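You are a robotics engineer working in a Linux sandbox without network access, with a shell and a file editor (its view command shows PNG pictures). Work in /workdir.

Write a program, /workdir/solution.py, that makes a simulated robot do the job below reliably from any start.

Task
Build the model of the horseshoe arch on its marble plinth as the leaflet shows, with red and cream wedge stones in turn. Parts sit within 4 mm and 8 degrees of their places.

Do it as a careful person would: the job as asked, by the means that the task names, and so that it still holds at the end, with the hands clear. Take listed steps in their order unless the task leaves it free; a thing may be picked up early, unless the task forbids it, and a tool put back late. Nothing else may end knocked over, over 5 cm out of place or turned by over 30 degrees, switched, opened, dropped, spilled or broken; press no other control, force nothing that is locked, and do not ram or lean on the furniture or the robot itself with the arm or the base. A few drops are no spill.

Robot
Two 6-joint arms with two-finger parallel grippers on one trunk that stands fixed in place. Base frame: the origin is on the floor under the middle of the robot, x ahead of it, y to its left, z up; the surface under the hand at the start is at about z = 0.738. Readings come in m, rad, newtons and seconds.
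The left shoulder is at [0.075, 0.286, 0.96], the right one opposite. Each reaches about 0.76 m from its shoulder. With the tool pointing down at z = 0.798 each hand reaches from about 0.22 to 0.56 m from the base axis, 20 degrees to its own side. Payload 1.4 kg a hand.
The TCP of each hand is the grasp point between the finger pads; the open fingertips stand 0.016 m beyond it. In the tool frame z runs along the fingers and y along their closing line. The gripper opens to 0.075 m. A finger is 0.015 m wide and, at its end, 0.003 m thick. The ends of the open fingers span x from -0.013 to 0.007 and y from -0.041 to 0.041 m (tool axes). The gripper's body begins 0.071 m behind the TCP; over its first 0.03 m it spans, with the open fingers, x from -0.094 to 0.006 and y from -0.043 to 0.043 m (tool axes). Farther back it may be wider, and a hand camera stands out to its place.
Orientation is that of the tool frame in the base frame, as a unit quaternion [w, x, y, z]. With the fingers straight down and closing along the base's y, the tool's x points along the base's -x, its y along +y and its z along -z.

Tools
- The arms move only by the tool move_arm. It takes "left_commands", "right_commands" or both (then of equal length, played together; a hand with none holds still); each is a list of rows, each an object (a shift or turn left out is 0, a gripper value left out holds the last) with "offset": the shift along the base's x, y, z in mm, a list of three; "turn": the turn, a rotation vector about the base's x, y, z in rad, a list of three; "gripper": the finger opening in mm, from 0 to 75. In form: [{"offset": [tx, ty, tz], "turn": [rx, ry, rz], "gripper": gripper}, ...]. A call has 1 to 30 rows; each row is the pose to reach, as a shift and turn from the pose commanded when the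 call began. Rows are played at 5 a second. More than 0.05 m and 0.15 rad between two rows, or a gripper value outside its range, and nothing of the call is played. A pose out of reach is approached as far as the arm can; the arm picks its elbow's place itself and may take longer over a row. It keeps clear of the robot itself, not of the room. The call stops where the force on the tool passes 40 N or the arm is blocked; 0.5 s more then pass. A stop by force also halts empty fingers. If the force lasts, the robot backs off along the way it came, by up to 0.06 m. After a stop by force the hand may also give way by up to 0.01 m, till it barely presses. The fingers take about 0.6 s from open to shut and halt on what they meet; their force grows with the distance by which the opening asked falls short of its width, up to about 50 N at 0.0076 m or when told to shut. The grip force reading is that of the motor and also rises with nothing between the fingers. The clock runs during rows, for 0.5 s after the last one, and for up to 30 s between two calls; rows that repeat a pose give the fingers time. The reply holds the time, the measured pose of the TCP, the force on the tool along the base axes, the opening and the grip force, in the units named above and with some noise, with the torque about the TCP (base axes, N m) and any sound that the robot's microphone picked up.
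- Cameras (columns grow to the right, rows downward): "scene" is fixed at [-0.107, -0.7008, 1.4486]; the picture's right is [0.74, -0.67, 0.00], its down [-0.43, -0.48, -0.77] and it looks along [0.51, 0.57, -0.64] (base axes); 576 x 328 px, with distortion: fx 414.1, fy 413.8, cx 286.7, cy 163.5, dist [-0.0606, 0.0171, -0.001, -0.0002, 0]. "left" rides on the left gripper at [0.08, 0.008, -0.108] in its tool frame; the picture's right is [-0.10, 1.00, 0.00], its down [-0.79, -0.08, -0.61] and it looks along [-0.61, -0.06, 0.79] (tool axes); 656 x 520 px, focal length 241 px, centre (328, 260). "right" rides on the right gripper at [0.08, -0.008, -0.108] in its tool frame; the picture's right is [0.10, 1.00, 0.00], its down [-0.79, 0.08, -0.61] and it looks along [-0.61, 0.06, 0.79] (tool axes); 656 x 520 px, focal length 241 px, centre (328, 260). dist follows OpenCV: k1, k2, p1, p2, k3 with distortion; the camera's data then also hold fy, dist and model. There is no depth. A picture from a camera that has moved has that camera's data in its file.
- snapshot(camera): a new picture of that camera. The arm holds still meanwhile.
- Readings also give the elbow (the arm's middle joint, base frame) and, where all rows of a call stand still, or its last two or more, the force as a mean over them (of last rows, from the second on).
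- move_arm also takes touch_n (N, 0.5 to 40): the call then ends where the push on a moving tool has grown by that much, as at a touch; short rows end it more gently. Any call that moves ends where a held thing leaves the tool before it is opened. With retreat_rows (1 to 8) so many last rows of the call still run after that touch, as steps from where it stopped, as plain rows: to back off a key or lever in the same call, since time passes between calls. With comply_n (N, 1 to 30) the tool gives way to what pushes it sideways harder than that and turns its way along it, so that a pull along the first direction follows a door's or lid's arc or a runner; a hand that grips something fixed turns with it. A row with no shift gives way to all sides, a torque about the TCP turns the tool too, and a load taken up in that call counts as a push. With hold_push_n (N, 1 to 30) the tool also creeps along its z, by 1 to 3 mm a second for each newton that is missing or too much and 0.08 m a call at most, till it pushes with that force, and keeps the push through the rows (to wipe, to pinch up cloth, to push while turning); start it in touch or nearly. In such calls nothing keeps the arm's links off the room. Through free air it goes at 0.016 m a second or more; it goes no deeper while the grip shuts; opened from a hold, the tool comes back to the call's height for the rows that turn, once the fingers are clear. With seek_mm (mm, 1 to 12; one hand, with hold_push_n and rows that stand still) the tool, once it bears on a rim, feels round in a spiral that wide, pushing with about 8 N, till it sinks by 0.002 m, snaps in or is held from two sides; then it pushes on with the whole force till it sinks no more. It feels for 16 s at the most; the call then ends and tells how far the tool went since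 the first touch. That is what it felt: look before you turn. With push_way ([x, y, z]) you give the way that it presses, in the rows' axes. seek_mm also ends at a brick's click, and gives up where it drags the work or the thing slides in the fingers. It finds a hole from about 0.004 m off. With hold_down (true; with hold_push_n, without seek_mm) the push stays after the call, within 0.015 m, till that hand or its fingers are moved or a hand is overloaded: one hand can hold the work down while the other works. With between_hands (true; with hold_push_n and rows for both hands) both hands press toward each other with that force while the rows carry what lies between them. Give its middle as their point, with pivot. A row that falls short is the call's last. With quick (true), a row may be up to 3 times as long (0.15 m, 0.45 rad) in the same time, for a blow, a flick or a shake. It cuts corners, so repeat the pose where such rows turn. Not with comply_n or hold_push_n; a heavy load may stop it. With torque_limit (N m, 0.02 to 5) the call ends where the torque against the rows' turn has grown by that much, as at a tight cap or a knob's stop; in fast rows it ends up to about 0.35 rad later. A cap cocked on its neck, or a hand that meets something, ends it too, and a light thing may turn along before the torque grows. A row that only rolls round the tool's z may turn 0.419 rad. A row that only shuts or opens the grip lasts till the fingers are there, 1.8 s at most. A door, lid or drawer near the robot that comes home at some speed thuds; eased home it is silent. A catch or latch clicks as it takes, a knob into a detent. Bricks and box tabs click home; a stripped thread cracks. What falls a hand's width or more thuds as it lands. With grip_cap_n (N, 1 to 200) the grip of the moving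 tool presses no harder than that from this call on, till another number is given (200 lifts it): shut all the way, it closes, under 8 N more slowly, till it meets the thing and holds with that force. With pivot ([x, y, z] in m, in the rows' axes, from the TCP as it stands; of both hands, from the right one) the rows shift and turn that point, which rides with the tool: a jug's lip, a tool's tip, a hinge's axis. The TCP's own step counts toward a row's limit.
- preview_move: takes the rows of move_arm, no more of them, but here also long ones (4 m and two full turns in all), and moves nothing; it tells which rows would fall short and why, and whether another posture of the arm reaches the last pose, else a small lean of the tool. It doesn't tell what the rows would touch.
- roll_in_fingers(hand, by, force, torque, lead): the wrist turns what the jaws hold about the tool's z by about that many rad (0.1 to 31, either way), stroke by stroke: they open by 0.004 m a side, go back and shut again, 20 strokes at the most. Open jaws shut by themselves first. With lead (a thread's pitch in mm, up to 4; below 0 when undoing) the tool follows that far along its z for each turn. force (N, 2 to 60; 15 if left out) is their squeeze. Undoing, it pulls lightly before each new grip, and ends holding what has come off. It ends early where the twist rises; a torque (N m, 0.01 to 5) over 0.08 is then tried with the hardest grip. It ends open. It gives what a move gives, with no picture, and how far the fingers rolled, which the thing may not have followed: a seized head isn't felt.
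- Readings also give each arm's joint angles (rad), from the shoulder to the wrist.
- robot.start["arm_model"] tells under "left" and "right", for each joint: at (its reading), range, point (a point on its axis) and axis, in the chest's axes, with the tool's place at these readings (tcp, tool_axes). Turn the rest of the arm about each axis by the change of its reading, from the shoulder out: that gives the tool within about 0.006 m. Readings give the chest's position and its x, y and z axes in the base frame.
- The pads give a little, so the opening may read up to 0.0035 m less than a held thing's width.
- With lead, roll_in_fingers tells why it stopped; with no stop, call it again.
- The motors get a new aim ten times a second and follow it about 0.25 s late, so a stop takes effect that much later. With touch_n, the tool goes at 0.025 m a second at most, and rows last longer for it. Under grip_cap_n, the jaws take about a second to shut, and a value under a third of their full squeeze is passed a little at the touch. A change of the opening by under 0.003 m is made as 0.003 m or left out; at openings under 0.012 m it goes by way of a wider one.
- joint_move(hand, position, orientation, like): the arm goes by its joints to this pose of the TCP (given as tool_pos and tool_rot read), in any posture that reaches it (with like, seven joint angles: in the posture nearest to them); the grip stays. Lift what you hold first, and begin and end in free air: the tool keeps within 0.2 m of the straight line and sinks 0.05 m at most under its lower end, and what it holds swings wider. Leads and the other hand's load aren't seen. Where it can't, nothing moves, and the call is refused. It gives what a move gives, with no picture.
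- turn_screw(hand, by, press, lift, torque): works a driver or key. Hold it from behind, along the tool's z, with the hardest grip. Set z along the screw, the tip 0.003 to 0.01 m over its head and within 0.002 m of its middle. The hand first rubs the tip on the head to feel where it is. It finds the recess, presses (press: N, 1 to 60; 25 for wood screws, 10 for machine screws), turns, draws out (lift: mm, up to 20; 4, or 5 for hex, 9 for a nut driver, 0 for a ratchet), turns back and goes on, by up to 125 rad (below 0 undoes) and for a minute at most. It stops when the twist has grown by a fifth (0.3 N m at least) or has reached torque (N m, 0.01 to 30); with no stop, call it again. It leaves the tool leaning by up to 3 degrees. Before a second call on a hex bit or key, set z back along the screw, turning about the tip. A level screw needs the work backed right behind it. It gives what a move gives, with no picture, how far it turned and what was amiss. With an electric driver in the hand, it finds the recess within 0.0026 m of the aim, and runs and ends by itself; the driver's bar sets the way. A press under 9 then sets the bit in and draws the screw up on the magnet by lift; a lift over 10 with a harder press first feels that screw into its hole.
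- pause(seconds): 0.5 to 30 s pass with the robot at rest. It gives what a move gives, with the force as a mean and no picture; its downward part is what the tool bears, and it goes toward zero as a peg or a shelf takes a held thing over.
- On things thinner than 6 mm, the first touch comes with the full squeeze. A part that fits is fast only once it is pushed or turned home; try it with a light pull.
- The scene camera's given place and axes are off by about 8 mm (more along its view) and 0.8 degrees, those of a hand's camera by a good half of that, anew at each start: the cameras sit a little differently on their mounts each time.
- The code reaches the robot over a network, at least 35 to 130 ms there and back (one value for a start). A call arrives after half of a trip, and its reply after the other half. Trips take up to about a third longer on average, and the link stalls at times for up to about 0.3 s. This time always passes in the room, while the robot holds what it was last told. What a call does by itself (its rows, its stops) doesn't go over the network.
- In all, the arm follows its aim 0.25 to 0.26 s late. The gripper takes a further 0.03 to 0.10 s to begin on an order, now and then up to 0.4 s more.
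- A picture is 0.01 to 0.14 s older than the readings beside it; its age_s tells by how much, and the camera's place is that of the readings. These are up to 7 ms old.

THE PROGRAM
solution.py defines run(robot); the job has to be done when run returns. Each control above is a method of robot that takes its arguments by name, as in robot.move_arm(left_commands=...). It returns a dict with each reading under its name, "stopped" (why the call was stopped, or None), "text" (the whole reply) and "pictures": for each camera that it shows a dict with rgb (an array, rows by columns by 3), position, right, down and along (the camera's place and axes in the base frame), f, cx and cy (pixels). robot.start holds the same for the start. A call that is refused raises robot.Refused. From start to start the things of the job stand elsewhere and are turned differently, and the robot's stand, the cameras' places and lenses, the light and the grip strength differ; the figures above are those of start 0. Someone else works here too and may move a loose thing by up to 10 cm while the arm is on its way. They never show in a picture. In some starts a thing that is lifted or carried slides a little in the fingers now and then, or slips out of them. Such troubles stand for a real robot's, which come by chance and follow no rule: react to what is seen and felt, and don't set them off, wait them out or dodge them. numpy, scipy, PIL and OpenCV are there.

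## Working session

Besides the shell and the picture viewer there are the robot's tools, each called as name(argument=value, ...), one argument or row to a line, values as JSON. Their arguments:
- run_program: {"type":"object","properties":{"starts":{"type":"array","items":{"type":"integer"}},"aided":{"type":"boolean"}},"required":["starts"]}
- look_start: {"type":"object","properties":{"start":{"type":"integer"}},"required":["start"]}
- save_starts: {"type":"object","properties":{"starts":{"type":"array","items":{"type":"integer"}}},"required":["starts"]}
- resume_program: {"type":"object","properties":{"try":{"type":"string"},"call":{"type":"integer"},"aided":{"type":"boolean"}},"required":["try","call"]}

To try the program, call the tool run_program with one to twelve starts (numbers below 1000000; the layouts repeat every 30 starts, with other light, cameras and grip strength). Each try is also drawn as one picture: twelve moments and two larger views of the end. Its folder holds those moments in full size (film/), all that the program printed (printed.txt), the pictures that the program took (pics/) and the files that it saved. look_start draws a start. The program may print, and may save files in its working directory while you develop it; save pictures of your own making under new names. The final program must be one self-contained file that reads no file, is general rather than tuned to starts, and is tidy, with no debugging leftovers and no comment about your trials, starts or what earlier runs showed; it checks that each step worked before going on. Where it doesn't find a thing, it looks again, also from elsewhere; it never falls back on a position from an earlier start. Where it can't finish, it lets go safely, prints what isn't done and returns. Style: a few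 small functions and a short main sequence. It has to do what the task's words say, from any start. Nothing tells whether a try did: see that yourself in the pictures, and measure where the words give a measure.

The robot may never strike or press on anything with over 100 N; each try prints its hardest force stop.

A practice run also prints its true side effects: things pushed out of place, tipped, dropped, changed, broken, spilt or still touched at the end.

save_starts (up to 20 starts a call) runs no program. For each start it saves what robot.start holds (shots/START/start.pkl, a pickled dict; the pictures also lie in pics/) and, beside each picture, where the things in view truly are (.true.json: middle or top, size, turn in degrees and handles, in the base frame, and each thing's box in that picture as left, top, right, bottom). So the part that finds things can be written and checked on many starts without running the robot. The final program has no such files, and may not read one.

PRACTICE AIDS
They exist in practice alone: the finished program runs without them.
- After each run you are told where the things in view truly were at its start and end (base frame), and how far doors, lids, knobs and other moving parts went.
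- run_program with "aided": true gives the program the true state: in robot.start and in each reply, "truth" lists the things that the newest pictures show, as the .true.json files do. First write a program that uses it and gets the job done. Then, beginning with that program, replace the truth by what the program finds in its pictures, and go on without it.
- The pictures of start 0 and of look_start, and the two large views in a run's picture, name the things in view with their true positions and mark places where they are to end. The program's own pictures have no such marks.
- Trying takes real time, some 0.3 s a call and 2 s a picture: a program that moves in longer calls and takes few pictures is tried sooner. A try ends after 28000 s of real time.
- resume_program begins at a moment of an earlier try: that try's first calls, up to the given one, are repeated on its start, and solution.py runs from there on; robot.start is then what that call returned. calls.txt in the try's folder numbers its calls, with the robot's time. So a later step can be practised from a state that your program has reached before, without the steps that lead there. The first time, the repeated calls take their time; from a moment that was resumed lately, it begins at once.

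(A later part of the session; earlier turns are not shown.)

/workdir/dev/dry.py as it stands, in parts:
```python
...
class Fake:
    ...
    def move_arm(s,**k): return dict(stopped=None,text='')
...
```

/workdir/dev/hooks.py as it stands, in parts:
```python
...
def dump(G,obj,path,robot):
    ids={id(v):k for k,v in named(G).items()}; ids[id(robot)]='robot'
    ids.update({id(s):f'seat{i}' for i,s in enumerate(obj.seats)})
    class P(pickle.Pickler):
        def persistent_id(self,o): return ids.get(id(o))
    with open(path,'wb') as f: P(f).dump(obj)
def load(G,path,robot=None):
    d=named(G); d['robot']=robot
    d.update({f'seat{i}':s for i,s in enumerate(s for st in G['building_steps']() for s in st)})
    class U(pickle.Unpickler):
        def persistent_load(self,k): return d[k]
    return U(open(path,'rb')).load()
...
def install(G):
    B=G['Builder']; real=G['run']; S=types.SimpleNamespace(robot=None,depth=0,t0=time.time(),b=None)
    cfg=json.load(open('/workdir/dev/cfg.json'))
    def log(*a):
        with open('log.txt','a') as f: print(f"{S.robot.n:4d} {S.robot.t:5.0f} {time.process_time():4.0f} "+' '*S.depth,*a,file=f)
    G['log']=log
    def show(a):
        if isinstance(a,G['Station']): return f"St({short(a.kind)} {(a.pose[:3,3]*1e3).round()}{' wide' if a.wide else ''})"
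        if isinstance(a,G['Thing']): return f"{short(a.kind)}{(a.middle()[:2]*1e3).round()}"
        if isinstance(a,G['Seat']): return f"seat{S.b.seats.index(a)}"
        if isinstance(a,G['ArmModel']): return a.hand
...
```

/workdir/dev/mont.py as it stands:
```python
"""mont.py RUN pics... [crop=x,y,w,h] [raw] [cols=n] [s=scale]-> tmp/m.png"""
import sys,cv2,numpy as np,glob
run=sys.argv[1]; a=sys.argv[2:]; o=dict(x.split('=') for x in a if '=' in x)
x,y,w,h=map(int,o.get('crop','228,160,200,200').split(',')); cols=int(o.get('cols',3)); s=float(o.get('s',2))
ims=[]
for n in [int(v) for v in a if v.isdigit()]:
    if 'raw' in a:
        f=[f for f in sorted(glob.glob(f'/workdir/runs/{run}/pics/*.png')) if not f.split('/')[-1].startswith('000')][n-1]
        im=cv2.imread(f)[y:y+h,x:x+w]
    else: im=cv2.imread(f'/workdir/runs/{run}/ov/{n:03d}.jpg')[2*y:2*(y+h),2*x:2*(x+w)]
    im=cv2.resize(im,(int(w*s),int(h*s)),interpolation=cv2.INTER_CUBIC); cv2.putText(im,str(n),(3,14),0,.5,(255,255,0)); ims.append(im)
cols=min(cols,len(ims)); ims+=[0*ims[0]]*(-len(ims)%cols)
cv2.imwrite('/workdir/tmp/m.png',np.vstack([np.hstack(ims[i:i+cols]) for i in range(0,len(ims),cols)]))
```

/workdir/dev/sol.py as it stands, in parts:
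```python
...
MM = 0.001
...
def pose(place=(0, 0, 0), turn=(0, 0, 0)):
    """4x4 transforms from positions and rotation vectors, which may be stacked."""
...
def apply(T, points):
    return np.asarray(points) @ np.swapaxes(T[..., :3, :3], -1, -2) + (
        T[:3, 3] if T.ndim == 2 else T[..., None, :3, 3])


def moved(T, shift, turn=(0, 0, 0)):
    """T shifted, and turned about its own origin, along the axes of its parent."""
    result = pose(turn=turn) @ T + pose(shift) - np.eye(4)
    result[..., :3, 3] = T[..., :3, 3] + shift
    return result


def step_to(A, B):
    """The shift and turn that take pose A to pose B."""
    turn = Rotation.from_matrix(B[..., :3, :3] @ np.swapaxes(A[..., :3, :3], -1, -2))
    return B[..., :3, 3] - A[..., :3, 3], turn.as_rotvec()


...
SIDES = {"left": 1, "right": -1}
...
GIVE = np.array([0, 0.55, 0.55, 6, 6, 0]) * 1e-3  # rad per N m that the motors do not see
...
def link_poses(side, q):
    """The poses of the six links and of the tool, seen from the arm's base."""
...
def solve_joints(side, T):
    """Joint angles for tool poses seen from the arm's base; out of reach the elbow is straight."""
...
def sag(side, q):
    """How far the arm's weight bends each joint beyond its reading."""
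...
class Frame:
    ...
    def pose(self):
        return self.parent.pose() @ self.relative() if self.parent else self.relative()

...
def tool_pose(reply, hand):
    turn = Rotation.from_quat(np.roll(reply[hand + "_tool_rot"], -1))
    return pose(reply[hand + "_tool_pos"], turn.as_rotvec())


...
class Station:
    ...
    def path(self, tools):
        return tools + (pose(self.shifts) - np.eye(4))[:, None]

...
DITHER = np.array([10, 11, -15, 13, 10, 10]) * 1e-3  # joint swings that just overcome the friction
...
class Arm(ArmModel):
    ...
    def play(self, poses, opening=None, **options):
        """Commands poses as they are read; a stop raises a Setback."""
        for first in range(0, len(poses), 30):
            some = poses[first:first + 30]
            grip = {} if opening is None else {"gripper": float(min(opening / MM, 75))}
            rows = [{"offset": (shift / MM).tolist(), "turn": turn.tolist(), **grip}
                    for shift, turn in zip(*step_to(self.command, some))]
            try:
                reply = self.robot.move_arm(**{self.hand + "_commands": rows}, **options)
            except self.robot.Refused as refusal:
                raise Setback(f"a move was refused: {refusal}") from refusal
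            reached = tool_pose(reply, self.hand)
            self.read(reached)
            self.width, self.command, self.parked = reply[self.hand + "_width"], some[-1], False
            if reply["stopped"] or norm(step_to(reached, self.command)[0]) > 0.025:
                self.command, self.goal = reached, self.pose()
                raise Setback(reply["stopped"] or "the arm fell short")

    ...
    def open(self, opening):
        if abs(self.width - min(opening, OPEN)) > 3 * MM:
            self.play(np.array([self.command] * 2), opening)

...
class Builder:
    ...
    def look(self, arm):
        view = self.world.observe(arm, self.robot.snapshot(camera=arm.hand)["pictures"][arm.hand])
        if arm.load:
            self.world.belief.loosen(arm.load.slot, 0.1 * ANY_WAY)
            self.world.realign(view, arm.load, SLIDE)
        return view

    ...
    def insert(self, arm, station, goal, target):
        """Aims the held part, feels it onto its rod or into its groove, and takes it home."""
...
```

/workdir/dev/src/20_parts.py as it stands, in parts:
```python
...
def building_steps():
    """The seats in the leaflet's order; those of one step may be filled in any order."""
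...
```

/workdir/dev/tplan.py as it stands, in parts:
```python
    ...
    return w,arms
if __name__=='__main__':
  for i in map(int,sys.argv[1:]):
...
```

View /workdir/tmp/m.png

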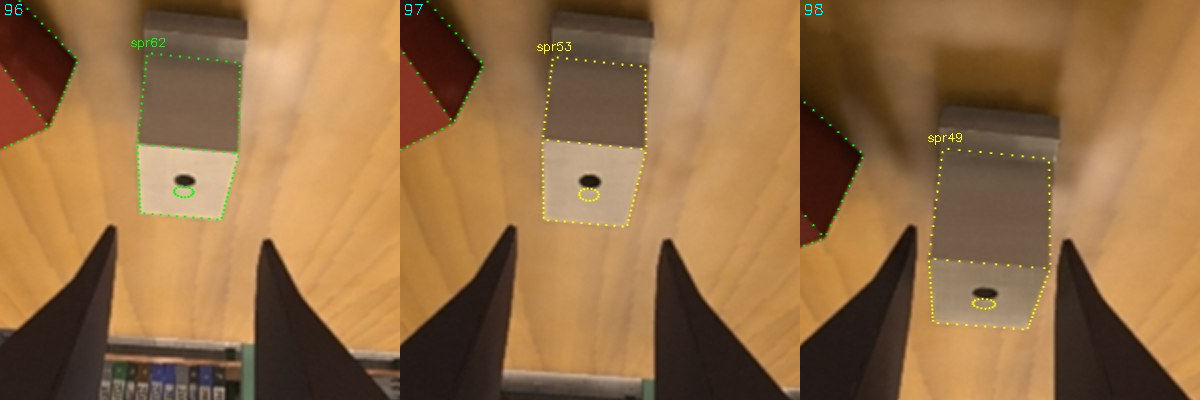

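```bash
cd /workdir && cat > dev/ctl.py <<'E'
import sys,pickle; sys.path.insert(0,'/workdir/dev')
from sol import *
np.set_printoptions(precision=1,suppress=True,linewidth=200)
def replies(run):
    f=open(f'/workdir/runs/{run}/replies.pkl','rb'); st=pickle.load(f); L=[]
    try:
        while 1: L.append(pickle.load(f))
    except EOFError: return st,L
def moves(run):
    st,L=replies(run); cmd={h:tool_pose(st,h) for h in SIDES}
    for n,name,kw,r in L:
        if name!='move_arm': continue
        for h,s in SIDES.items():
            rows=kw.get(h+'_commands')
            if not rows: continue
            P=np.array([moved(cmd[h],np.array(x['offset'])*MM,x['turn']) for x in rows]); S=inv(pose((.06,.3*s,.96)))
            Q=solve_joints(s,S@P); q=solve_joints(s,S@tool_pose(r,h)); cmd[h]=P[-1]
            if r['stopped'] or norm((P[-1]-tool_pose(r,h))[:3,3])>.025: cmd[h]=tool_pose(r,h); continue
            yield n,h,Q,q,r
if __name__=='__main__':
  for run in sys.argv[1:]:
    D={h:[] for h in SIDES}
    for n,h,Q,q,r in moves(run):
        if len(Q)>15 and 18e-3<abs(Q[-15,1]-Q[-14,1])<30e-3 and abs(Q[-1,1]-Q[-2,1])<2e-3 and (Q[-15,1]-Q[-14,1])*(Q[-14,1]-Q[-13,1])<0:
            D[h].append(np.r_[(q-Q[-1])*1e3,(sag(SIDES[h],q)[1]-.002)/GIVE[1]])
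    for h in D:
        d=np.array(D[h])
        for lo,hi in ((0,7),(7,9),(9,20)):
            e=d[(d[:,6]>lo)&(d[:,6]<=hi),:6]
            if len(e)>2: print(run,h[0],lo,len(e),'mean',e.mean(0),'sd',e.std(0))
E
export OMP_NUM_THREADS=1; python dev/ctl.py 015_start9 015_start0 015_start12; awk '$1>=584 && $1<=604 || $1>=694' runs/015_start9/log.txt | grep -v END | cut -c1-170
```

```text
015_start9 l 0 17 mean [ 2.1 -3.1  1.9  1.3  0.2  1.7] sd [1.8 2.1 3.3 5.1 1.5 2.2]
015_start9 l 9 120 mean [ 1.   5.4  0.1  6.5  5.1 -0.7] sd [1.2 4.5 5.2 6.7 5.5 2.7]
015_start9 r 0 7 mean [-0.4  0.7  0.1  1.1 -0.3  0.2] sd [1.4 2.1 2.5 2.3 0.8 1.6]
015_start9 r 7 12 mean [-0.5 -1.5  2.7  0.2  0.5  1.7] sd [1.5 1.4 2.4 3.4 1.6 1.1]
015_start9 r 9 44 mean [0.1 1.7 7.7 0.1 1.4 1.2] sd [0.9 3.2 7.3 5.  3.1 2. ]
015_start0 l 0 4 mean [ 0.9 -0.1 -0.4  1.5 -0.8  0.7] sd [1.5 1.  1.4 1.2 2.5 1.9]
015_start0 l 9 7 mean [ 0.8  1.7  1.5  2.2 -3.6  2.3] sd [0.9 1.4 2.5 2.9 1.  2. ]
015_start0 r 0 5 mean [ 0.7  0.8  0.8 -1.1  1.9  0.6] sd [0.6 1.7 2.2 1.7 1.  1.7]
015_start0 r 7 7 mean [ 0.  -0.8  1.   0.9 -0.8  0.7] sd [0.8 1.3 2.6 2.4 1.9 2. ]
015_start0 r 9 216 mean [ -8.5  -6.7  -5.2  13.4 -20.2   3. ] sd [ 9.8 11.9 17.2 17.2 33.2  5.9]
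015_start12 l 0 7 mean [-0.1 -1.9  0.9  1.4  0.6  1. ] sd [2.2 2.5 4.  5.9 2.2 2.3]
015_start12 l 7 18 mean [-0.3 -0.9  3.8  0.2  1.6 -0.3] sd [2.1 1.8 2.3 3.9 3.3 2.3]
015_start12 l 9 75 mean [-1.2  1.6  7.5  1.   0.2 -0.8] sd [1.3 4.2 6.8 5.7 2.6 1.7]
015_start12 r 7 12 mean [ 0.1  1.1  1.7 -0.7  0.9 -0.9] sd [1.2 2.4 2.7 3.1 1.7 3.1]
015_start12 r 9 72 mean [ 0.1  0.8  8.5 -0.9  4.2 -0.5] sd [ 1.   4.  11.9  7.2  3.   2.2]
 584  1368  132   pic229 l off [-1.4  0.6 -1.2] [-0. -0. -0.] w29.6 n18 mar 0.48/0.2 red 0.84/0.8 foo 0.85/0.6  load [-0.1  0.  -0.1 -1.1 -0.2  1. ]
 584  1368  132  == advance
 584  1368  132  plan_transfer [left right] [red[245. 192.]] [seat17] 
 584  1368  133   -> [[St(red [245. 192. 789.]) St(red [459.  33. 980.])] [600]]
 584  1368  133  place St(red [459.  33. 980.]) 600 left tilt 54 grip [-5.5 -0.  10.7] w30 cost 4.5 q [ 20.  30.  73.  56.  38. -60.]
 588  1381  134   pic230 l off [-0.6  1.  -2. ] [13.  8.  1.] w29.6 n18 mar 1.07/0.0 red 0.88/0.4 cre 0.71/0.5  load [-0.3 -0.  -0.1  1.3  4.1 -4.6]
 590  1386  134   pic231 l off [ 0.6  0.4 -3.4] [3. 3. 4.] w29.6 n18 red 0.69/0.5 cre 0.82/0.5  load [-0.3 -0.  -0.1  3.6  2.2 -5.7]
 590  1386  134   insert left St(red [459.  33. 980.]) 
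 592  1390  134    pic232 l off [-0.3  0.6  0.5] [1. 2. 1.] w29.6 n18 mar 1.07/0.0 cre 0.72/0.5 red 0.48/0.4  load [-0.3 -0.  -0.1  3.6  2.3 -5.7]
 594  1394  134    pic233 l off [-0.2  0.1 -0.2] [-2.  1.  2.] w29.6 n18 mar 1.08/0.0 cre 0.72/0.5 red 0.68/0.4  load [-0.3 -0.  -0.1  3.6  2.3 -5.7]
 596  1398  134    pic234 l off [ 1.  -1.8  6.8] [-12. -12.  -4.] w29.6 n18 mar 1.06/0.0 red 0.89/0.4 cre 0.81/0.4  load [-0.2  0.1 -0.2  2.9  4.3 -4.4]
 599  1406  135    pic235 l off [-0.3 -2.8  5.8] [-11. -11.  -6.] w29.6 n18 mar 1.08/0.0 cre 0.69/0.4 red 0.69/0.5  load [-0.2  0.1 -0.2  2.9  4.3 -4.4]
 602  1414  135    pic236 l off [-0.6 -2.7  4.5] [ -9. -13.  -9.] w29.6 n18 mar 1.08/0.0 cre 0.80/0.4 red 0.57/0.5  load [-0.2  0.1 -0.2  2.9  4.3 -4.4]
 602  1414  135    !! SETBACK the red wedge stone did not go in
 604  1417  135  PRINT Trying again: the red wedge stone did not go in
 604  1417  135  == advance
 604  1417  135  plan_transfer [left right] [red[459.  30.]] [seat17] 
 604  1417  135   -> [[St(red [ 459.   30. 1004.]) St(red [459.  33. 980.])] [600]]
 604  1417  135  place St(red [459.  33. 980.]) 600 left tilt 54 grip [-5.5 -0.1 10.5] w30 cost 4.4 q [ 20.  30.  73.  55.  38. -61.]
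 694  1610  145  PRINT Trying again: the red wedge stone did not go in
 694  1610  145  == advance
 694  1610  145  plan_transfer [left right] [red[459.  32.]] [seat17] 
 694  1610  146   -> [[St(red [ 459.   32. 1007.]) St(red [459.  34. 980.])] [600]]
 694  1610  146  place St(red [459.  34. 980.]) 600 left tilt 56 grip [-5.3 -0.5 10.8] w30 cost 4.2 q [ 19.  30.  74.  55.  36. -62.]
 697  1616  146   pic272 l off [ 1.3 -0.5 -0.6] [-0. -2.  1.] w29.6 n18 red 0.66/0.5 cre 0.26/0.5 LOW red[461.  81.] load [ 0.1  0.6 -0.1 -7.8 28.9 -5.8]
 697  1616  146   insert left St(red [459.  34. 980.]) 
 699  1620  147    pic273 l off [-0.6  0.2  1.2] [ 0. -1. -1.] w29.6 n18 cre 0.13/0.5 red 0.41/0.4  load [ 0.1  0.6 -0.1 -7.8 28.9 -5.8]
 701  1624  147    pic274 l off [-0.7 -0.4 -1.4] [-1.  0. -2.] w29.6 n18 cre 0.21/0.4 red 0.81/0.4  load [ 0.1  0.6 -0.1 -7.8 28.9 -5.8]
 703  1629  147    pic275 l off [-0.7 -0.   0.4] [2. 2. 0.] w29.6 n18 cre 0.21/0.4 red 0.34/0.4  load [ 0.1  0.6 -0.1 -7.8 28.9 -5.8]
 705  1633  147    pic276 l off [0.  0.  2.1] [ 2. -1. -1.] w29.6 n18 cre 0.70/0.4 red 0.67/0.6  load [ 0.1  0.6 -0.1 -7.8 28.9 -5.8]
 707  1637  147    pic277 l off [ 0.5 -0.8  1.5] [-9. -5. -1.] w29.6 n18 red 0.85/0.4 cre 0.65/0.4  load [ 0.   0.5 -0.1 -7.8 28.2 -6.6]
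 709  1641  148    pic278 l off [ 0.2 -1.8  5.1] [-11.  -9.  -5.] w29.6 n18 red 0.69/0.4 cre 0.68/0.4  load [ 0.1  0.6 -0.1 -9.5 29.9 -6.3]
 712  1649  148    pic279 l off [ 0.4 -2.1  2.8] [-10.  -8.  -3.] w29.6 n18 mar 1.00/0.0 red 0.98/0.2 cre 0.77/0.4  load [ 0.1  0.6 -0.1 -9.5 29.9 -6.3]
 715  1656  148    pic280 l off [ 0.7 -1.3  2. ] [-5. -6. -2.] w29.6 n18 mar 1.02/0.0 red 0.75/0.4 cre 0.74/0.4  load [ 0.1  0.6 -0.1 -7.5 27.9 -9.5]
 719  1660  148   pic281 l off [ 1.1 -1.1  5.2] [-13. -18.   1.] w41.6 n18 red 0.91/0.6 cre 0.74/0.5  
 719  1660  149  == advance
 720  1668  149  PRINT The arch is built.
```

```bash
cd /workdir && python dev/mont.py 015_start9 230 233 234 276 278 281 crop=198,130,260,240 s=1.8; awk '$1>=515 && $1<=571' runs/015_start9/log.txt | grep -E "pic|place" | cut -c1-150
```

```text
 515  1208  120   pic202 r off [-2.1 -0.3 -3.9] [ 1. 10.  3.] w29.6 n18 mar 0.48/0.3 cre 0.87/0.8 sha 0.78/0.3  load [ 0.1 -0.   0.1  0.1 -2.   0.5]
 515  1208  120  place St(cream [461.  59. 975.]) 1201 right tilt 40 grip [ 1.5 -0.   3.7] w30 cost 3.5 q [ 34.  42.  51.  60.  59. -41.]
 519  1223  122   pic203 r off [ 0.6 -1.  -3.2] [-10.   5.  -2.] w29.6 n18 mar 0.64/0.1 cre 0.90/0.8 red 0.89/0.7  load [ 0.  -0.1  0.1 -0.2 -2.8  0.4
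 521  1227  122   pic204 r off [-0.2 -0.4 -2.4] [-9.  6. -0.] w29.6 n18 mar 0.65/0.1 cre 0.92/0.8 red 0.83/0.7  load [ 0.  -0.1  0.1 -0.8 -4.   1. ]
 523  1231  123    pic205 r off [-0.2 -0.4  1.2] [ 1. -2. -1.] w29.6 n18 mar 0.60/0.1 cre 0.80/0.8 red 0.77/0.9  load [ 0.  -0.1  0.1 -1.  -6.1  1.3]
 525  1236  123    pic206 r off [ 0.4 -0.7 -1.6] [-1.  3. -2.] w29.6 n18 mar 0.61/0.1 cre 0.88/0.8 red 0.80/0.9  load [ 0.1 -0.1  0.1 -0.6 -4.8  1.5]
 527  1240  123    pic207 r off [ 0.6  0.1 -0.3] [ 3. -3.  1.] w29.6 n18 mar 0.60/0.1 cre 0.80/0.8 red 0.78/0.9  load [ 0.1 -0.1  0.1 -0.1 -5.6  0.8]
 529  1244  123    pic208 r off [-0.3  0.6  1.1] [ 2. -4. -1.] w29.6 n18 mar 0.67/0.0 cre 0.78/0.8 red 0.82/0.9  load [ 0.  -0.1  0.1 -0.  -6.6  1. ]
 531  1248  124    pic209 r off [-0.9 -0.1 -0.4] [-2.  4. -1.] w29.6 n18 mar 0.58/0.0 cre 0.89/0.8 red 0.84/0.9  load [ 0.  -0.1  0.1  0.8 -6.   0.8]
 533  1252  124    pic210 r off [-0.1  0.1 -0.7] [ 1. -0. -1.] w29.6 n18 mar 0.71/0.0 cre 0.86/0.8 tym 1.08/0.1  load [-0.  -0.1  0.1  0.7 -6.6  0.8]
 537  1256  124   pic211 r off [ 1.  -0.4  5.2] [ 14. -15.   2.] w41.6 n18 mar 0.72/0.0 cre 0.94/0.9 red 0.85/0.6  
 537  1256  125  pick St(cream [222.  94. 751.]) 409 left tilt 14 grip [-5.  0. 11.] w30 cost 2.2 q [ 31.  18. 147.  12.  75. 103.]
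 541  1272  127   pic212 l off [-0.7 -1.3  3.6] [-10.  -6.  -4.] w41.6 n18 mar 0.50/0.3 cre 0.95/1.0 red 0.78/0.6  
 543  1277  127   pic213 l off [-0.2 -0.3  1.2] [-2. -3.  0.] w41.6 n18 mar 0.51/0.3 cre 0.95/1.0 red 0.81/0.6  
 545  1282  127   pic214 l off [-0.1 -0.2  0. ] [-2. -3. -1.] w41.6 n18 mar 0.54/0.2 cre 0.91/1.0 red 0.60/0.4  
 548  1287  127   pic215 l off [-1.6  0.9 -1.5] [ 5. 10. -1.] w29.6 n18 mar 0.52/0.3 cre 0.97/0.8 red 0.83/0.4  load [-0.1 -0.1 -0.2 -1.3  6.5 -0.3]
 548  1287  127  place St(cream [458.   8. 975.]) 600 left tilt 46 grip [-5.4  0.1 10.8] w30 cost 3.6 q [ 26.  34.  63.  60.  47. -56.]
 552  1300  128   pic216 l off [-0.4  1.1 -2.2] [9. 6. 4.] w29.6 n18 mar 1.06/0.0 cre 0.91/0.4 cre 0.82/0.6  load [-0.  -0.  -0.9 -1.  25.3  4.6]
 554  1304  129   pic217 l off [ 1.3  0.2 -2.5] [ 5.  6. -0.] w29.6 n18 mar 1.07/0.0 cre 0.87/0.5 cre 0.86/0.6  load [ 0.6 -0.  -0.9  1.1 21.8  4.9]
 556  1309  129    pic218 l off [-0.5 -0.1  0.9] [ 1.  0. -1.] w29.6 n18 mar 1.09/0.0 cre 0.87/0.6 red 0.94/0.8  load [ 0.6 -0.  -0.9  1.1 21.8  4.9]
 558  1313  129    pic219 l off [ 0.4  0.6 -1.4] [0. 1. 1.] w29.6 n18 mar 1.08/0.0 cre 0.93/0.6 red 0.94/0.8  load [ 0.6 -0.  -0.9  1.1 21.8  4.9]
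 560  1317  129    pic220 l off [-0.7 -0.3 -1.9] [-1.  1. -1.] w29.6 n18 mar 1.09/0.0 cre 0.94/0.6 red 0.94/0.8  load [ 0.6 -0.  -0.9  1.1 21.8  4.9]
 562  1321  129    pic221 l off [ 0.2 -0.4  0.2] [-2. -3.  0.] w29.6 n18 mar 1.07/0.0 cre 0.90/0.6 red 0.95/0.8  load [ 0.6 -0.  -0.9  1.1 21.8  4.9]
 564  1325  129    pic222 l off [-0.4 -0.2  4.6] [ 0. -5. -2.] w29.6 n18 mar 1.07/0.0 cre 0.35/0.6 red 0.95/0.8 LOW cream[460.  57.] load [ 0.6 -0.  -
 567  1333  130    pic223 l off [0.2 0.2 0.9] [2. 1. 2.] w29.6 n18 mar 1.08/0.0 cre 0.33/0.6 red 0.95/0.8 LOW cream[460.  57.] load [ 0.6 -0.  -0.9  1
 571  1337  130   pic224 l off [1.6 1.8 5.9] [ -9. -19.  -0.] w41.6 n18 cre 0.94/0.4 cre 0.36/0.6 LOW cream[460.  57.] 
 571  1337  130  pick St(red [246. 192. 751.]) 411 left tilt 26 grip [-5.  0. 11.] w30 cost 2.1 q [ -6.  21. 153.  10.  64.  82.]
```

View /workdir/tmp/m.png

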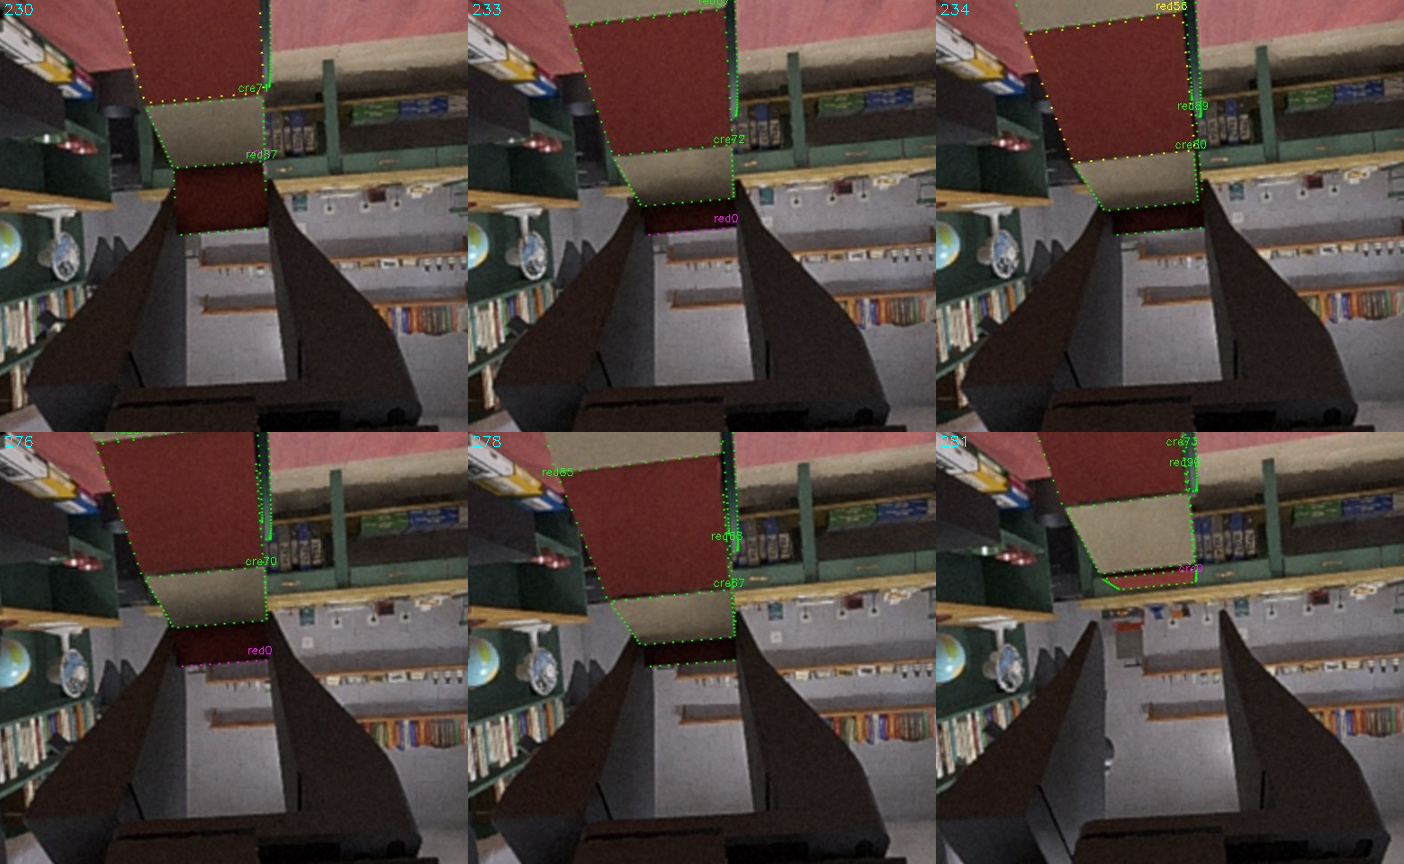

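```bash
cd /workdir && cat > dev/tr.py <<'E'
"""tr.py RUN from to [minz]: truth in the plinth's frame, forces"""
from ctl import *
st,L=replies(sys.argv[1]); P=None; minz=float(sys.argv[4]) if len(sys.argv)>4 else 225; F=None
for n,name,kw,r in L:
    T=r.get('truth') or []
    T=T['things'] if isinstance(T,dict) else T
    for t in T:
        if t['name'].startswith('marble'): P=pose(np.array(t['centre'])-.08*Z,np.radians(t['yaw']-180*(t['yaw']>0))*Z)
    if name=='move_arm':
        h='left' if 'left_commands' in kw else 'right'; F=np.round(r[h+'_force']),np.round(r[h+'_moment'],1)
    if name=='snapshot' and int(sys.argv[2])<=n<=int(sys.argv[3]):
        print(n,*F,*[f"{t['name'].replace('column ','')[:3]}{(apply(inv(P),t['centre'])*1e3).round()}t{t['tilt']}y{t['yaw']:.0f}" for t in sorted(T,key=lambda t:t['centre'][1]) if apply(inv(P),t['centre'])[2]*1e3>minz])
E
cd dev; python tr.py 015_start9 533 571; python tr.py 015_start9 588 627; python tr.py 015_start9 700 720
```

```text
533 [ 2.  0. -0.] [-0.  0. -0.] cre[-23.  -2. 238.]t20y86
537 [-11.  -7.  -6.] [ 0.  -0.1  0.1] cre[-23.  -2. 237.]t20y86
541 [ 0. -0. -1.] [ 0.  0. -0.] cre[-23.  -2. 237.]t20y86
543 [ 1.  0. -0.] [-0. -0. -0.] cre[-23.  -2. 237.]t20y86
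545 [0. 0. 0.] [ 0.  0. -0.] cre[-23.  -2. 237.]t20y86
548 [-3.  0.  0.] [0.  0.1 0. ] cre[-23.  -2. 237.]t20y86
552 [-1.  1. -2.] [-0.  0.  0.] cre[-23.  -2. 237.]t20y86
554 [ 3. -1.  1.] [ 0.  0. -0.] cre[-23.  -2. 237.]t20y86
556 [ 0.  0. -1.] [-0.  0. -0.] cre[-23.  -2. 237.]t20y86
558 [ 2. -0.  1.] [-0.  0.  0.] cre[-23.  -2. 237.]t20y86
560 [ 2. -1. -1.] [0. 0. 0.] cre[-23.  -2. 237.]t20y86
562 [-1. -1. -1.] [ 0. -0.  0.] cre[-23.  -2. 237.]t20y86
564 [-2.  1. -2.] [ 0. -0.  0.] cre[-25.  -2. 236.]t20y86
567 [ 2. -1.  0.] [0. 0. 0.] cre[-25.  -2. 236.]t20y87
571 [ 4. -0.  1.] [-0.  -0.1 -0. ] cre[-25.  -2. 236.]t20y87
588 [-2.  0. -1.] [-0. -0.  0.] red[ -1.  -1. 262.]t1y87 cre[-25.  -2. 236.]t20y87
590 [ 0. -0.  0.] [0. 0. 0.] red[ -0.   0. 260.]t0y87 cre[-25.  -2. 236.]t20y87
592 [-2.  0. -1.] [-0. -0. -0.] red[  0.  -1. 251.]t0y87 cre[-25.  -2. 236.]t20y87
594 [-1. -0. -1.] [ 0.  0. -0.] red[  0.  -1. 250.]t0y87 cre[-25.  -2. 236.]t20y87
596 [2. 0. 2.] [0.1 0.  0. ] red[  2.   1. 249.]t1y87 cre[-25.  -1. 236.]t20y87
599 [-2. -1.  0.] [-0. -0.  0.] red[  3.  -1. 248.]t1y86 cre[-26.  -2. 236.]t20y86
602 [ 0. -0.  1.] [-0. -0.  0.] red[  2.  -1. 247.]t1y86 cre[-26.  -1. 236.]t20y87
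607 [ 2. -0.  0.] [-0. -0.  0.] red[ -1.  -0. 263.]t0y87 cre[-24.  -1. 236.]t20y84
609 [ 2.  0. -0.] [-0.  0. -0.] red[ -0.   0. 264.]t0y87 cre[-24.  -1. 236.]t20y84
611 [ 2. -0.  0.] [0. 0. 0.] red[  0.  -2. 252.]t0y86 cre[-25.  -1. 236.]t20y84
613 [-1. -0. -0.] [-0.  0.  0.] red[ -1.  -1. 253.]t0y86 cre[-25.  -1. 236.]t20y84
615 [-1.  1. -1.] [-0. -0. -0.] red[  1.  -1. 249.]t1y86 cre[-26.  -2. 236.]t20y85
617 [-1. -0. -1.] [0. 0. 0.] red[ -0.   0. 251.]t0y86 cre[-26.  -2. 236.]t20y85
619 [-1.  0. -2.] [-0.  0. -0.] red[ -1.  -2. 250.]t0y86 cre[-26.  -2. 236.]t20y86
621 [ 1. -0.  2.] [ 0. -0.  0.] red[  0.  -1. 250.]t1y86 cre[-26.  -2. 236.]t19y86
624 [ 0.  0. -0.] [-0.  0. -0.] red[  2.  -3. 248.]t1y86 cre[-26.  -2. 236.]t20y86
627 [-0.  1. -1.] [ 0.  0. -0.] red[  2.  -1. 247.]t1y86 cre[-26.  -1. 236.]t20y86
701 [ 2.  0. -1.] [ 0. -0. -0.] red[ -1.  -2. 250.]t2y85 cre[-26.  -2. 238.]t27y86
703 [-2. -0. -1.] [-0.  0.  0.] red[ -1.  -2. 251.]t2y86 cre[-26.  -2. 240.]t27y86
705 [-1.  0. -0.] [ 0.1  0.  -0. ] red[ -1.  -1. 253.]t2y86 cre[-28.  -1. 235.]t20y86
707 [ 1. -1.  1.] [ 0.  0. -0.] red[ -1.  -1. 253.]t2y86 cre[-28.  -1. 235.]t20y86
709 [-2.  0. -1.] [-0.  0. -0.] red[  0.  -1. 248.]t2y85 cre[-28.  -1. 235.]t20y86
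712 [-4.  0. -1.] [-0.1 -0.  -0. ] red[  0.  -1. 246.]t2y85 cre[-28.  -1. 235.]t20y86
715 [-1. -0.  0.] [ 0. -0.  0.] red[  0.  -1. 245.]t2y85 cre[-28.  -1. 235.]t20y86
719 [-2.  1. -2.] [ 0. -0.  0.] red[  0.  -1. 241.]t0y86 cre[-28.  -1. 235.]t20y86
```

```bash
cd /workdir/dev; grep END ../runs/015_start12/log.txt | tail -11 | cut -c17-; cat > tr2.py <<'E'
"""changes of seated parts' true places"""
from ctl import *
for run in sys.argv[1:]:
  st,L=replies(run); P=None; seats=[s for st_ in building_steps() for s in st_]; last={}
  log=[l.split() for l in open(f'/workdir/runs/{run}/log.txt')]
  for n,name,kw,r in L:
    T=r.get('truth') or []
    T=T['things'] if isinstance(T,dict) else T
    for t in T:
        if t['name'].startswith('marble'): P=pose(np.array(t['centre'])-.08*Z,np.radians(t['yaw']-180*(t['yaw']>0))*Z)
    if name!='snapshot' or P is None: continue
    out=[]
    for t in T:
        c=apply(inv(P),t['centre'])
        for i,s in enumerate(seats):
            d=(c-apply(s.local,s.kind.shape.middle))*1e3
            if i>5 and s.kind.name==t['name'] and norm(d)<9 and (i not in last or norm(d-last[i])>1.3): last[i]=d; out.append(f"s{i}{d.round()}t{t['tilt']}")
    if out: print(n,*out,end=' | ')
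  print()
E
python tr2.py 015_start12 015_start9;  awk '$1>=473 && $1<=642' ../runs/015_start12/log.txt | grep -E "   pic| place" | cut -c1-110 | grep -A8 " place"
```

```text
 END seat 6 springer [-0.4  0.1 -0.2] 0.4
 END seat 7 springer [-0.4  0.7 -0.5] 1.3
 END seat 8 tympanum [-0.6  0.7  0.6] 0.4
 END seat 9 red [0.6 1.7 0.2] 0.9
 END seat 10 red [0.1 0.  0.1] 0.6
 END seat 11 cream [-0.8  1.5 -0.4] 0.2
 END seat 12 cream [-0.4  0.1  0. ] 1.5
 END seat 13 red [ 0.2  1.  -0.2] 0.7
 END seat 14 red [ 0.1  0.2 -0.3] 1.1
 END seat 15 cream [ 0.3  0.8 -0.4] 0.3
 END seat 16 cream [-0.6  0.3  0. ] 0.8
266 s7[0. 1. 1.]t1 | 302 s6[-0. -1.  0.]t0 | 336 s8[ 1. -0.  1.]t0 | 340 s8[-0.  0. -0.]t0 | 358 s9[ 8. -1.  4.]t81 | 368 s9[1. 1. 3.]t81 | 372 s9[ 1.  1. -0.]t80 | 395 s10[-8.  0.  3.]t80 | 397 s10[-7. -0.  5.]t80 | 399 s10[ 1. -1.  2.]t80 | 403 s10[ 1. -1. -0.]t80 | 466 s12[ 1. -0. -1.]t60 | 488 s11[ 7. -1.  4.]t60 | 490 s11[1. 0. 1.]t60 | 494 s11[-0.  0. -1.]t60 | 516 s14[-2.  0.  9.]t40 | 518 s14[-2. -1.  6.]t40 | 524 s14[ 1. -1.  2.]t40 | 528 s14[ 1. -1. -0.]t40 | 547 s13[ 2. -0.  7.]t40 | 555 s13[-1. -0.  1.]t40 | 559 s13[ 0. -0. -1.]t40 | 580 s15[-1. -0.  9.]t19 | 584 s15[-0. -0.  8.]t19 | 590 s15[ 1. -0. -0.]t19 | 615 s16[-1.  0.  6.]t20 | 625 s16[ 0.  0. -0.]t19 | 
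257 s7[0. 0. 3.]t0 | 260 s7[ 0. -1.  0.]t0 | 285 s6[ 1. -0.  1.]t0 | 321 s8[ 1. -1. -0.]t0 | 351 s9[1. 0. 1.]t80 | 378 s10[-7. -3.  5.]t80 | 384 s10[-6. -2.  7.]t80 | 388 s10[-1. -1.  2.]t80 | 392 s10[-1. -1. -0.]t80 | 412 s11[ 2. -0.  0.]t60 | 416 s11[ 1. -0. -1.]t60 | 431 s12[-6. -1.  3.]t60 | 433 s12[-4. -3.  3.]t60 | 437 s12[-4. -2.  5.]t60 | 439 s12[-5. -1.  7.]t60 | 441 s12[ 2. -1.  2.]t60 | 445 s12[ 1. -1. -2.]t60 | 525 s16[ 2. -1.  8.]t20 | 533 s16[ 2. -2.  1.]t20 | 564 s16[ 0. -2. -1.]t20 | 594 s17[ 0. -1.  8.]t0 | 596 s17[2. 1. 7.]t1 | 599 s17[ 3. -1.  6.]t1 s10[-3. -1. -0.]t80 s9[ 2.  0. -0.]t80 | 602 s17[ 2. -1.  5.]t1 s16[-1. -1. -1.]t20 | 607 s16[ 1. -1. -1.]t20 s12[-1. -2. -2.]t60 | 615 s17[ 1. -1.  7.]t1 s16[-1. -2. -1.]t20 | 619 s17[-1. -2.  8.]t0 | 621 s17[ 0. -1.  8.]t1 | 624 s17[ 2. -3.  6.]t1 | 627 s17[ 2. -1.  5.]t1 | 634 s17[ 0. -1.  7.]t1 s10[-5. -1. -0.]t80 s16[ 0. -2. -0.]t26 | 638 s17[-1. -1.  8.]t1 s16[-1. -1.  1.]t26 | 640 s17[ 0. -1.  5.]t1 s16[-2. -1. -1.]t21 | 643 s12[-3. -2. -2.]t60 | 646 s17[-1. -1.  4.]t1 s16[-3. -1. -2.]t20 | 653 s17[-2. -1.  8.]t1 s16[-2. -1.  1.]t26 | 655 s16[-2. -2.  3.]t26 | 657 s16[-1. -2.  2.]t26 | 661 s16[-2. -1.  3.]t26 | 663 s17[-0.  0.  5.]t2 s10[-6. -1. -0.]t80 s16[-2.  0. -1.]t20 | 666 s17[ 0. -1.  4.]t2 s16[-3. -1. -2.]t20 | 676 s16[-2. -1.  5.]t27 | 678 s17[-2. -1.  8.]t2 s16[-2. -1.  2.]t27 s12[-4. -1. -2.]t60 | 680 s16[-1. -2.  3.]t26 | 682 s16[-1. -1.  2.]t27 s12[-3. -2. -2.]t60 | 686 s17[ 0. -1.  5.]t2 s16[-2. -1. -1.]t22 | 689 s10[-7. -2. -0.]t80 | 692 s17[ 0. -2.  4.]t2 s12[-4. -1. -2.]t60 | 699 s16[-2. -2.  4.]t27 | 701 s17[-1. -2.  8.]t2 s16[-1. -2.  1.]t27 | 703 s16[-1. -2.  3.]t27 | 705 s16[-3. -1. -2.]t20 | 709 s17[ 0. -1.  6.]t2 | 712 s17[ 0. -1.  4.]t2 | 719 s17[ 0. -1. -1.]t0 | 
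 473  1060  109  place St(cream [478. -29. 943.]) 1201 right tilt 18 grip [-0.2  0.   4.2] w29 cost 3.7 q [ 22
 476  1069  111   pic192 r off [-0.3 -1.7 -4.2] [-10.   7.  -8.] w29.4 n18 mar 0.77/0.2 cre 0.92/0.7 tym 1.06/
 478  1074  111   pic193 r off [-0.1  0.2 -0.4] [-1.  5.  3.] w29.4 n18 mar 0.73/0.2 cre 0.90/0.7 tym 1.10/0.7
 480  1078  111    pic194 r off [-1.  -0.3 -1.3] [-5.  2.  2.] w29.4 n18 mar 0.93/0.2 cre 0.93/0.7 tym 1.14/0.
 482  1082  112    pic195 r off [-0.2  0.9  0.1] [1. 2. 1.] w29.4 n18 mar 0.76/0.2 cre 0.94/0.7 tym 1.13/0.7  
 484  1086  112    pic196 r off [ 0.7 -1.  -0.2] [ 1. -4. -2.] w29.4 n18 mar 0.82/0.2 cre 0.93/0.7 tym 1.07/0.
 486  1090  112    pic197 r off [0.7 0.4 2. ] [ 1. -3.  1.] w29.4 n18 mar 0.76/0.2 cre 0.93/0.7 tym 1.10/0.7  
 488  1094  112    pic198 r off [-0.8 -0.2 -3.4] [-3.  6. -0.] w29.4 n18 mar 0.86/0.2 cre 0.94/0.7 tym 1.10/0.
 490  1098  113    pic199 r off [ 0.3 -0.4 -0.2] [-1.  4. -4.] w29.4 n18 mar 0.89/0.2 cre 0.94/0.7 tym 1.02/0.
--
 506  1129  115  place St(red [470.  83. 962.]) 1201 right tilt 56 grip [ 0.1 -0.   4.1] w30 cost 3.8 q [ 32. 
 510  1144  119   pic206 r off [-1.4 -0.7 -7.6] [-16.   6.  -1.] w29.7 n18 red 0.84/0.8 tym 0.94/0.5  load [-0
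 512  1149  119   pic207 r off [-0.1 -0.4 -1.5] [-4.  2. -1.] w29.7 n18 red 0.88/0.8 tym 0.84/0.5  load [-0.4 
 514  1153  119    pic208 r off [-0.2  0.4  2.4] [ 1. -3. -0.] w29.7 n18 red 0.78/0.8 tym 0.98/0.5  load [-0.5
 516  1157  120    pic209 r off [ 0.5  0.1 -0.9] [0. 0. 1.] w29.7 n18 red 0.87/0.6 tym 0.95/0.5  load [-0.5 -0
 518  1161  120    pic210 r off [-0.2 -0.4 -3. ] [-4.  3. -1.] w29.7 n18 red 0.88/0.5 tym 0.97/0.5  load [-0.5
 520  1165  120    pic211 r off [0.2 0.1 0.5] [ 2. -2. -2.] w29.7 n18 red 0.85/0.6 tym 0.98/0.5  load [-0.6  0
 522  1169  120    pic212 r off [-0.  0.  1.] [ 0. -1.  1.] w29.7 n18 red 0.92/0.6 tym 0.97/0.5  load [-0.6  0
 524  1173  120    pic213 r off [-0.4  0.   0.7] [-2. -1.  0.] w29.7 n18 red 0.81/0.3 tym 0.93/0.4  load [-0.6
--
 537  1202  123  place St(red [477. -13. 962.]) 600 left tilt 39 grip [-0.9 -0.   4.1] w29 cost 3.4 q [ 30.  4
 541  1217  126   pic218 l off [ 0.1  1.1 -2.8] [7. 8. 3.] w29.4 n18 red 0.82/0.8 tym 0.96/0.4  load [ 0.3  0.
 543  1221  126   pic219 l off [-0.6  0.3 -3.6] [3. 4. 1.] w29.4 n18 red 0.85/0.8 tym 0.96/0.4  load [ 0.3  0.
 545  1225  126    pic220 l off [0.1 0.1 1. ] [ 0. -2. -0.] w29.4 n18 red 0.83/0.8 tym 0.93/0.4  load [ 0.3  0
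 547  1229  126    pic221 l off [-0.2  0.5 -2.8] [2. 3. 0.] w29.4 n18 red 0.67/0.8 tym 1.03/0.4  load [ 0.3  0
 549  1233  127    pic222 l off [ 0.  -0.4  1. ] [-3. -0. -3.] w29.4 n18 red 0.85/0.8 tym 0.93/0.4  load [ 0.3
 551  1237  127    pic223 l off [-0.3 -0.   1.5] [-2. -0.  3.] w29.4 n18 red 0.80/0.8 tym 0.95/0.4  load [ 0.3
 553  1242  127    pic224 l off [-0.2 -0.1 -2.6] [ 2.  3. -1.] w29.4 n18 red 0.69/0.8 tym 1.03/0.4  load [ 0.3
 555  1245  127    pic225 l off [-0.1 -0.1 -0.4] [-1. -1. -0.] w29.4 n18 red 0.76/0.5 tym 1.06/0.3  load [ -0.
--
 572  1281  131  place St(cream [475.  10. 975.]) 600 left tilt 46 grip [-1.6  0.   4.2] w29 cost 3.5 q [ 25. 
 576  1296  133   pic232 l off [ 0.5  1.4 -5.8] [ 5. 12.  1.] w29.4 n18 cre 0.83/0.8 red 0.77/0.7  load [ 2.4 
 578  1300  133   pic233 l off [-0.6 -0.1 -2.3] [4. 5. 1.] w29.4 n18 cre 0.87/0.8 red 0.89/0.2  load [ 2.6  0.
 580  1304  133    pic234 l off [-0.2  1.1 -0.9] [4. 5. 2.] w29.4 n18 cre 0.90/0.8 red 0.86/0.9  load [ 2.4 -0
 582  1308  134    pic235 l off [ 0.4 -0.8  3.3] [-1. -1. -1.] w29.4 n18 cre 0.90/0.8 red 0.84/0.8  load [ 2.5
 584  1312  134    pic236 l off [-0.3  0.3 -2.2] [0. 1. 0.] w29.4 n18 cre 0.89/0.8 red 0.90/0.9  load [ 2.5 -0
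 586  1316  134    pic237 l off [-0.4  0.1  3.2] [-0. -2. -2.] w29.4 n18 cre 0.88/0.8 red 0.84/0.8  load [ 2.5
 588  1320  134    pic238 l off [0.3 0.2 0.4] [-1.  0.  3.] w29.4 n18 cre 0.88/0.8 red 0.91/0.8  load [ 2.5 -0
 590  1324  135    pic239 l off [-0.2 -0.8 -1.6] [-0. -1. -3.] w29.4 n18 cre 0.79/0.3 red 0.89/1.0  load [ 2.5
--
 607  1360  137  place St(cream [472.  61. 975.]) 1201 right tilt 52 grip [-0.  -0.   4.4] w29 cost 3.6 q [ 30
 611  1375  139   pic246 r off [-1.  -1.2 -7.1] [-13.   7.  -4.] w29.4 n18 cre 0.96/0.4 red 0.70/1.0  load [ 0
 613  1379  139   pic247 r off [ 1.2 -0.6  1.4] [ 0. -3. -1.] w29.4 n18 cre 0.86/0.4 cre 0.89/0.4  load [ 0.2 
 615  1383  140    pic248 r off [ 0.7  0.4 -4.3] [-6.  3. -1.] w29.4 n18 cre 0.83/0.4 tym 1.09/0.1  load [ 0.2
 617  1387  140    pic249 r off [-0.  -0.2  0.6] [ 1. -1.  0.] w29.4 n18 cre 0.93/0.4 red 0.92/0.5  load [ 0.2
 619  1391  140    pic250 r off [ 0.6  0.  -0.3] [-4.  1. -3.] w29.4 n18 cre 0.90/0.4 red 0.92/0.5  load [ 0.2
 621  1395  140    pic251 r off [-0.3 -0.6  1.1] [-1. -2.  1.] w29.4 n18 cre 0.90/0.4 red 0.92/0.5  load [ 0.2
 623  1399  140    pic252 r off [ 0.3 -0.5  1. ] [-0.  1. -1.] w29.4 n18 cre 0.94/0.4 red 0.94/0.5  load [ 0.2
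 625  1403  140    pic253 r off [-0.1  0.2 -1.6] [ 1. -1. -2.] w29.4 n18 cre 0.92/0.4 tym 1.25/0.1  load [ 0.2
--
 640  1433  143  place St(red [474.  36. 980.]) 1201 right tilt 48 grip [-0.4 -0.   7.7] w29 cost 4.9 q [ 29. 
 642  1442  145  place St(red [474.  36. 980.]) 1201 right tilt 48 grip [-0.4 -0.   7.7] w29 cost 4.9 q [ 29. 
```

```bash
cd /workdir && cat > solution.py <<'E'
import sys,pickle; sys.path.insert(0,'/workdir/dev')
from sol import *
def run(robot):
    cmd={h:tool_pose(robot.start,h) for h in SIDES}; S={h:pose((.06,.3*s,.96)) for h,s in SIDES.items()}; L=[]
    def go(Q,tag):
        kw={}
        for h,s in SIDES.items():
            P=S[h]@link_poses(s,np.array(Q[h] if isinstance(Q,dict) else Q))[:,-1]
            kw[h+'_commands']=[{'offset':(a/MM).tolist(),'turn':b.tolist()} for a,b in zip(*step_to(cmd[h],P))]; cmd[h]=P[-1]
        r=robot.move_arm(**kw); L.append((tag,Q,{h:solve_joints(s,inv(S[h])@tool_pose(r,h)) for h,s in SIDES.items()},r))
    def to(q): go({h:np.linspace(solve_joints(s,inv(S[h])@cmd[h]),q,30) for h,s in SIDES.items()},'to')
    K=np.radians([-25,38,58,58,52,-52]); rng=np.random.default_rng(1)
    to(K)
    for x in np.r_[np.arange(2,25,2),np.arange(22,-25,-2),np.arange(-22,12,2)]: go([K+x*1e-3*np.array([1,1,-1,1,1,1])],'ramp')
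    for name,amp,n,per in [('a',1,14,1),('b',1.6,14,1),('c',1.6,28,1),('d',1.3,28,2),('e',.6,14,1),('f',1,28,1),('g',1.3,16,2)]:
        for _ in range(8):
            q=K+rng.normal(0,4e-3,6); sw=np.linspace(amp,0,n+1)*(-1)**(np.arange(n+1)//per)
            go(q+np.outer(sw,DITHER),name)
    pickle.dump(L,open('ctl.pkl','wb'))
E
```

```text
(no output)
```

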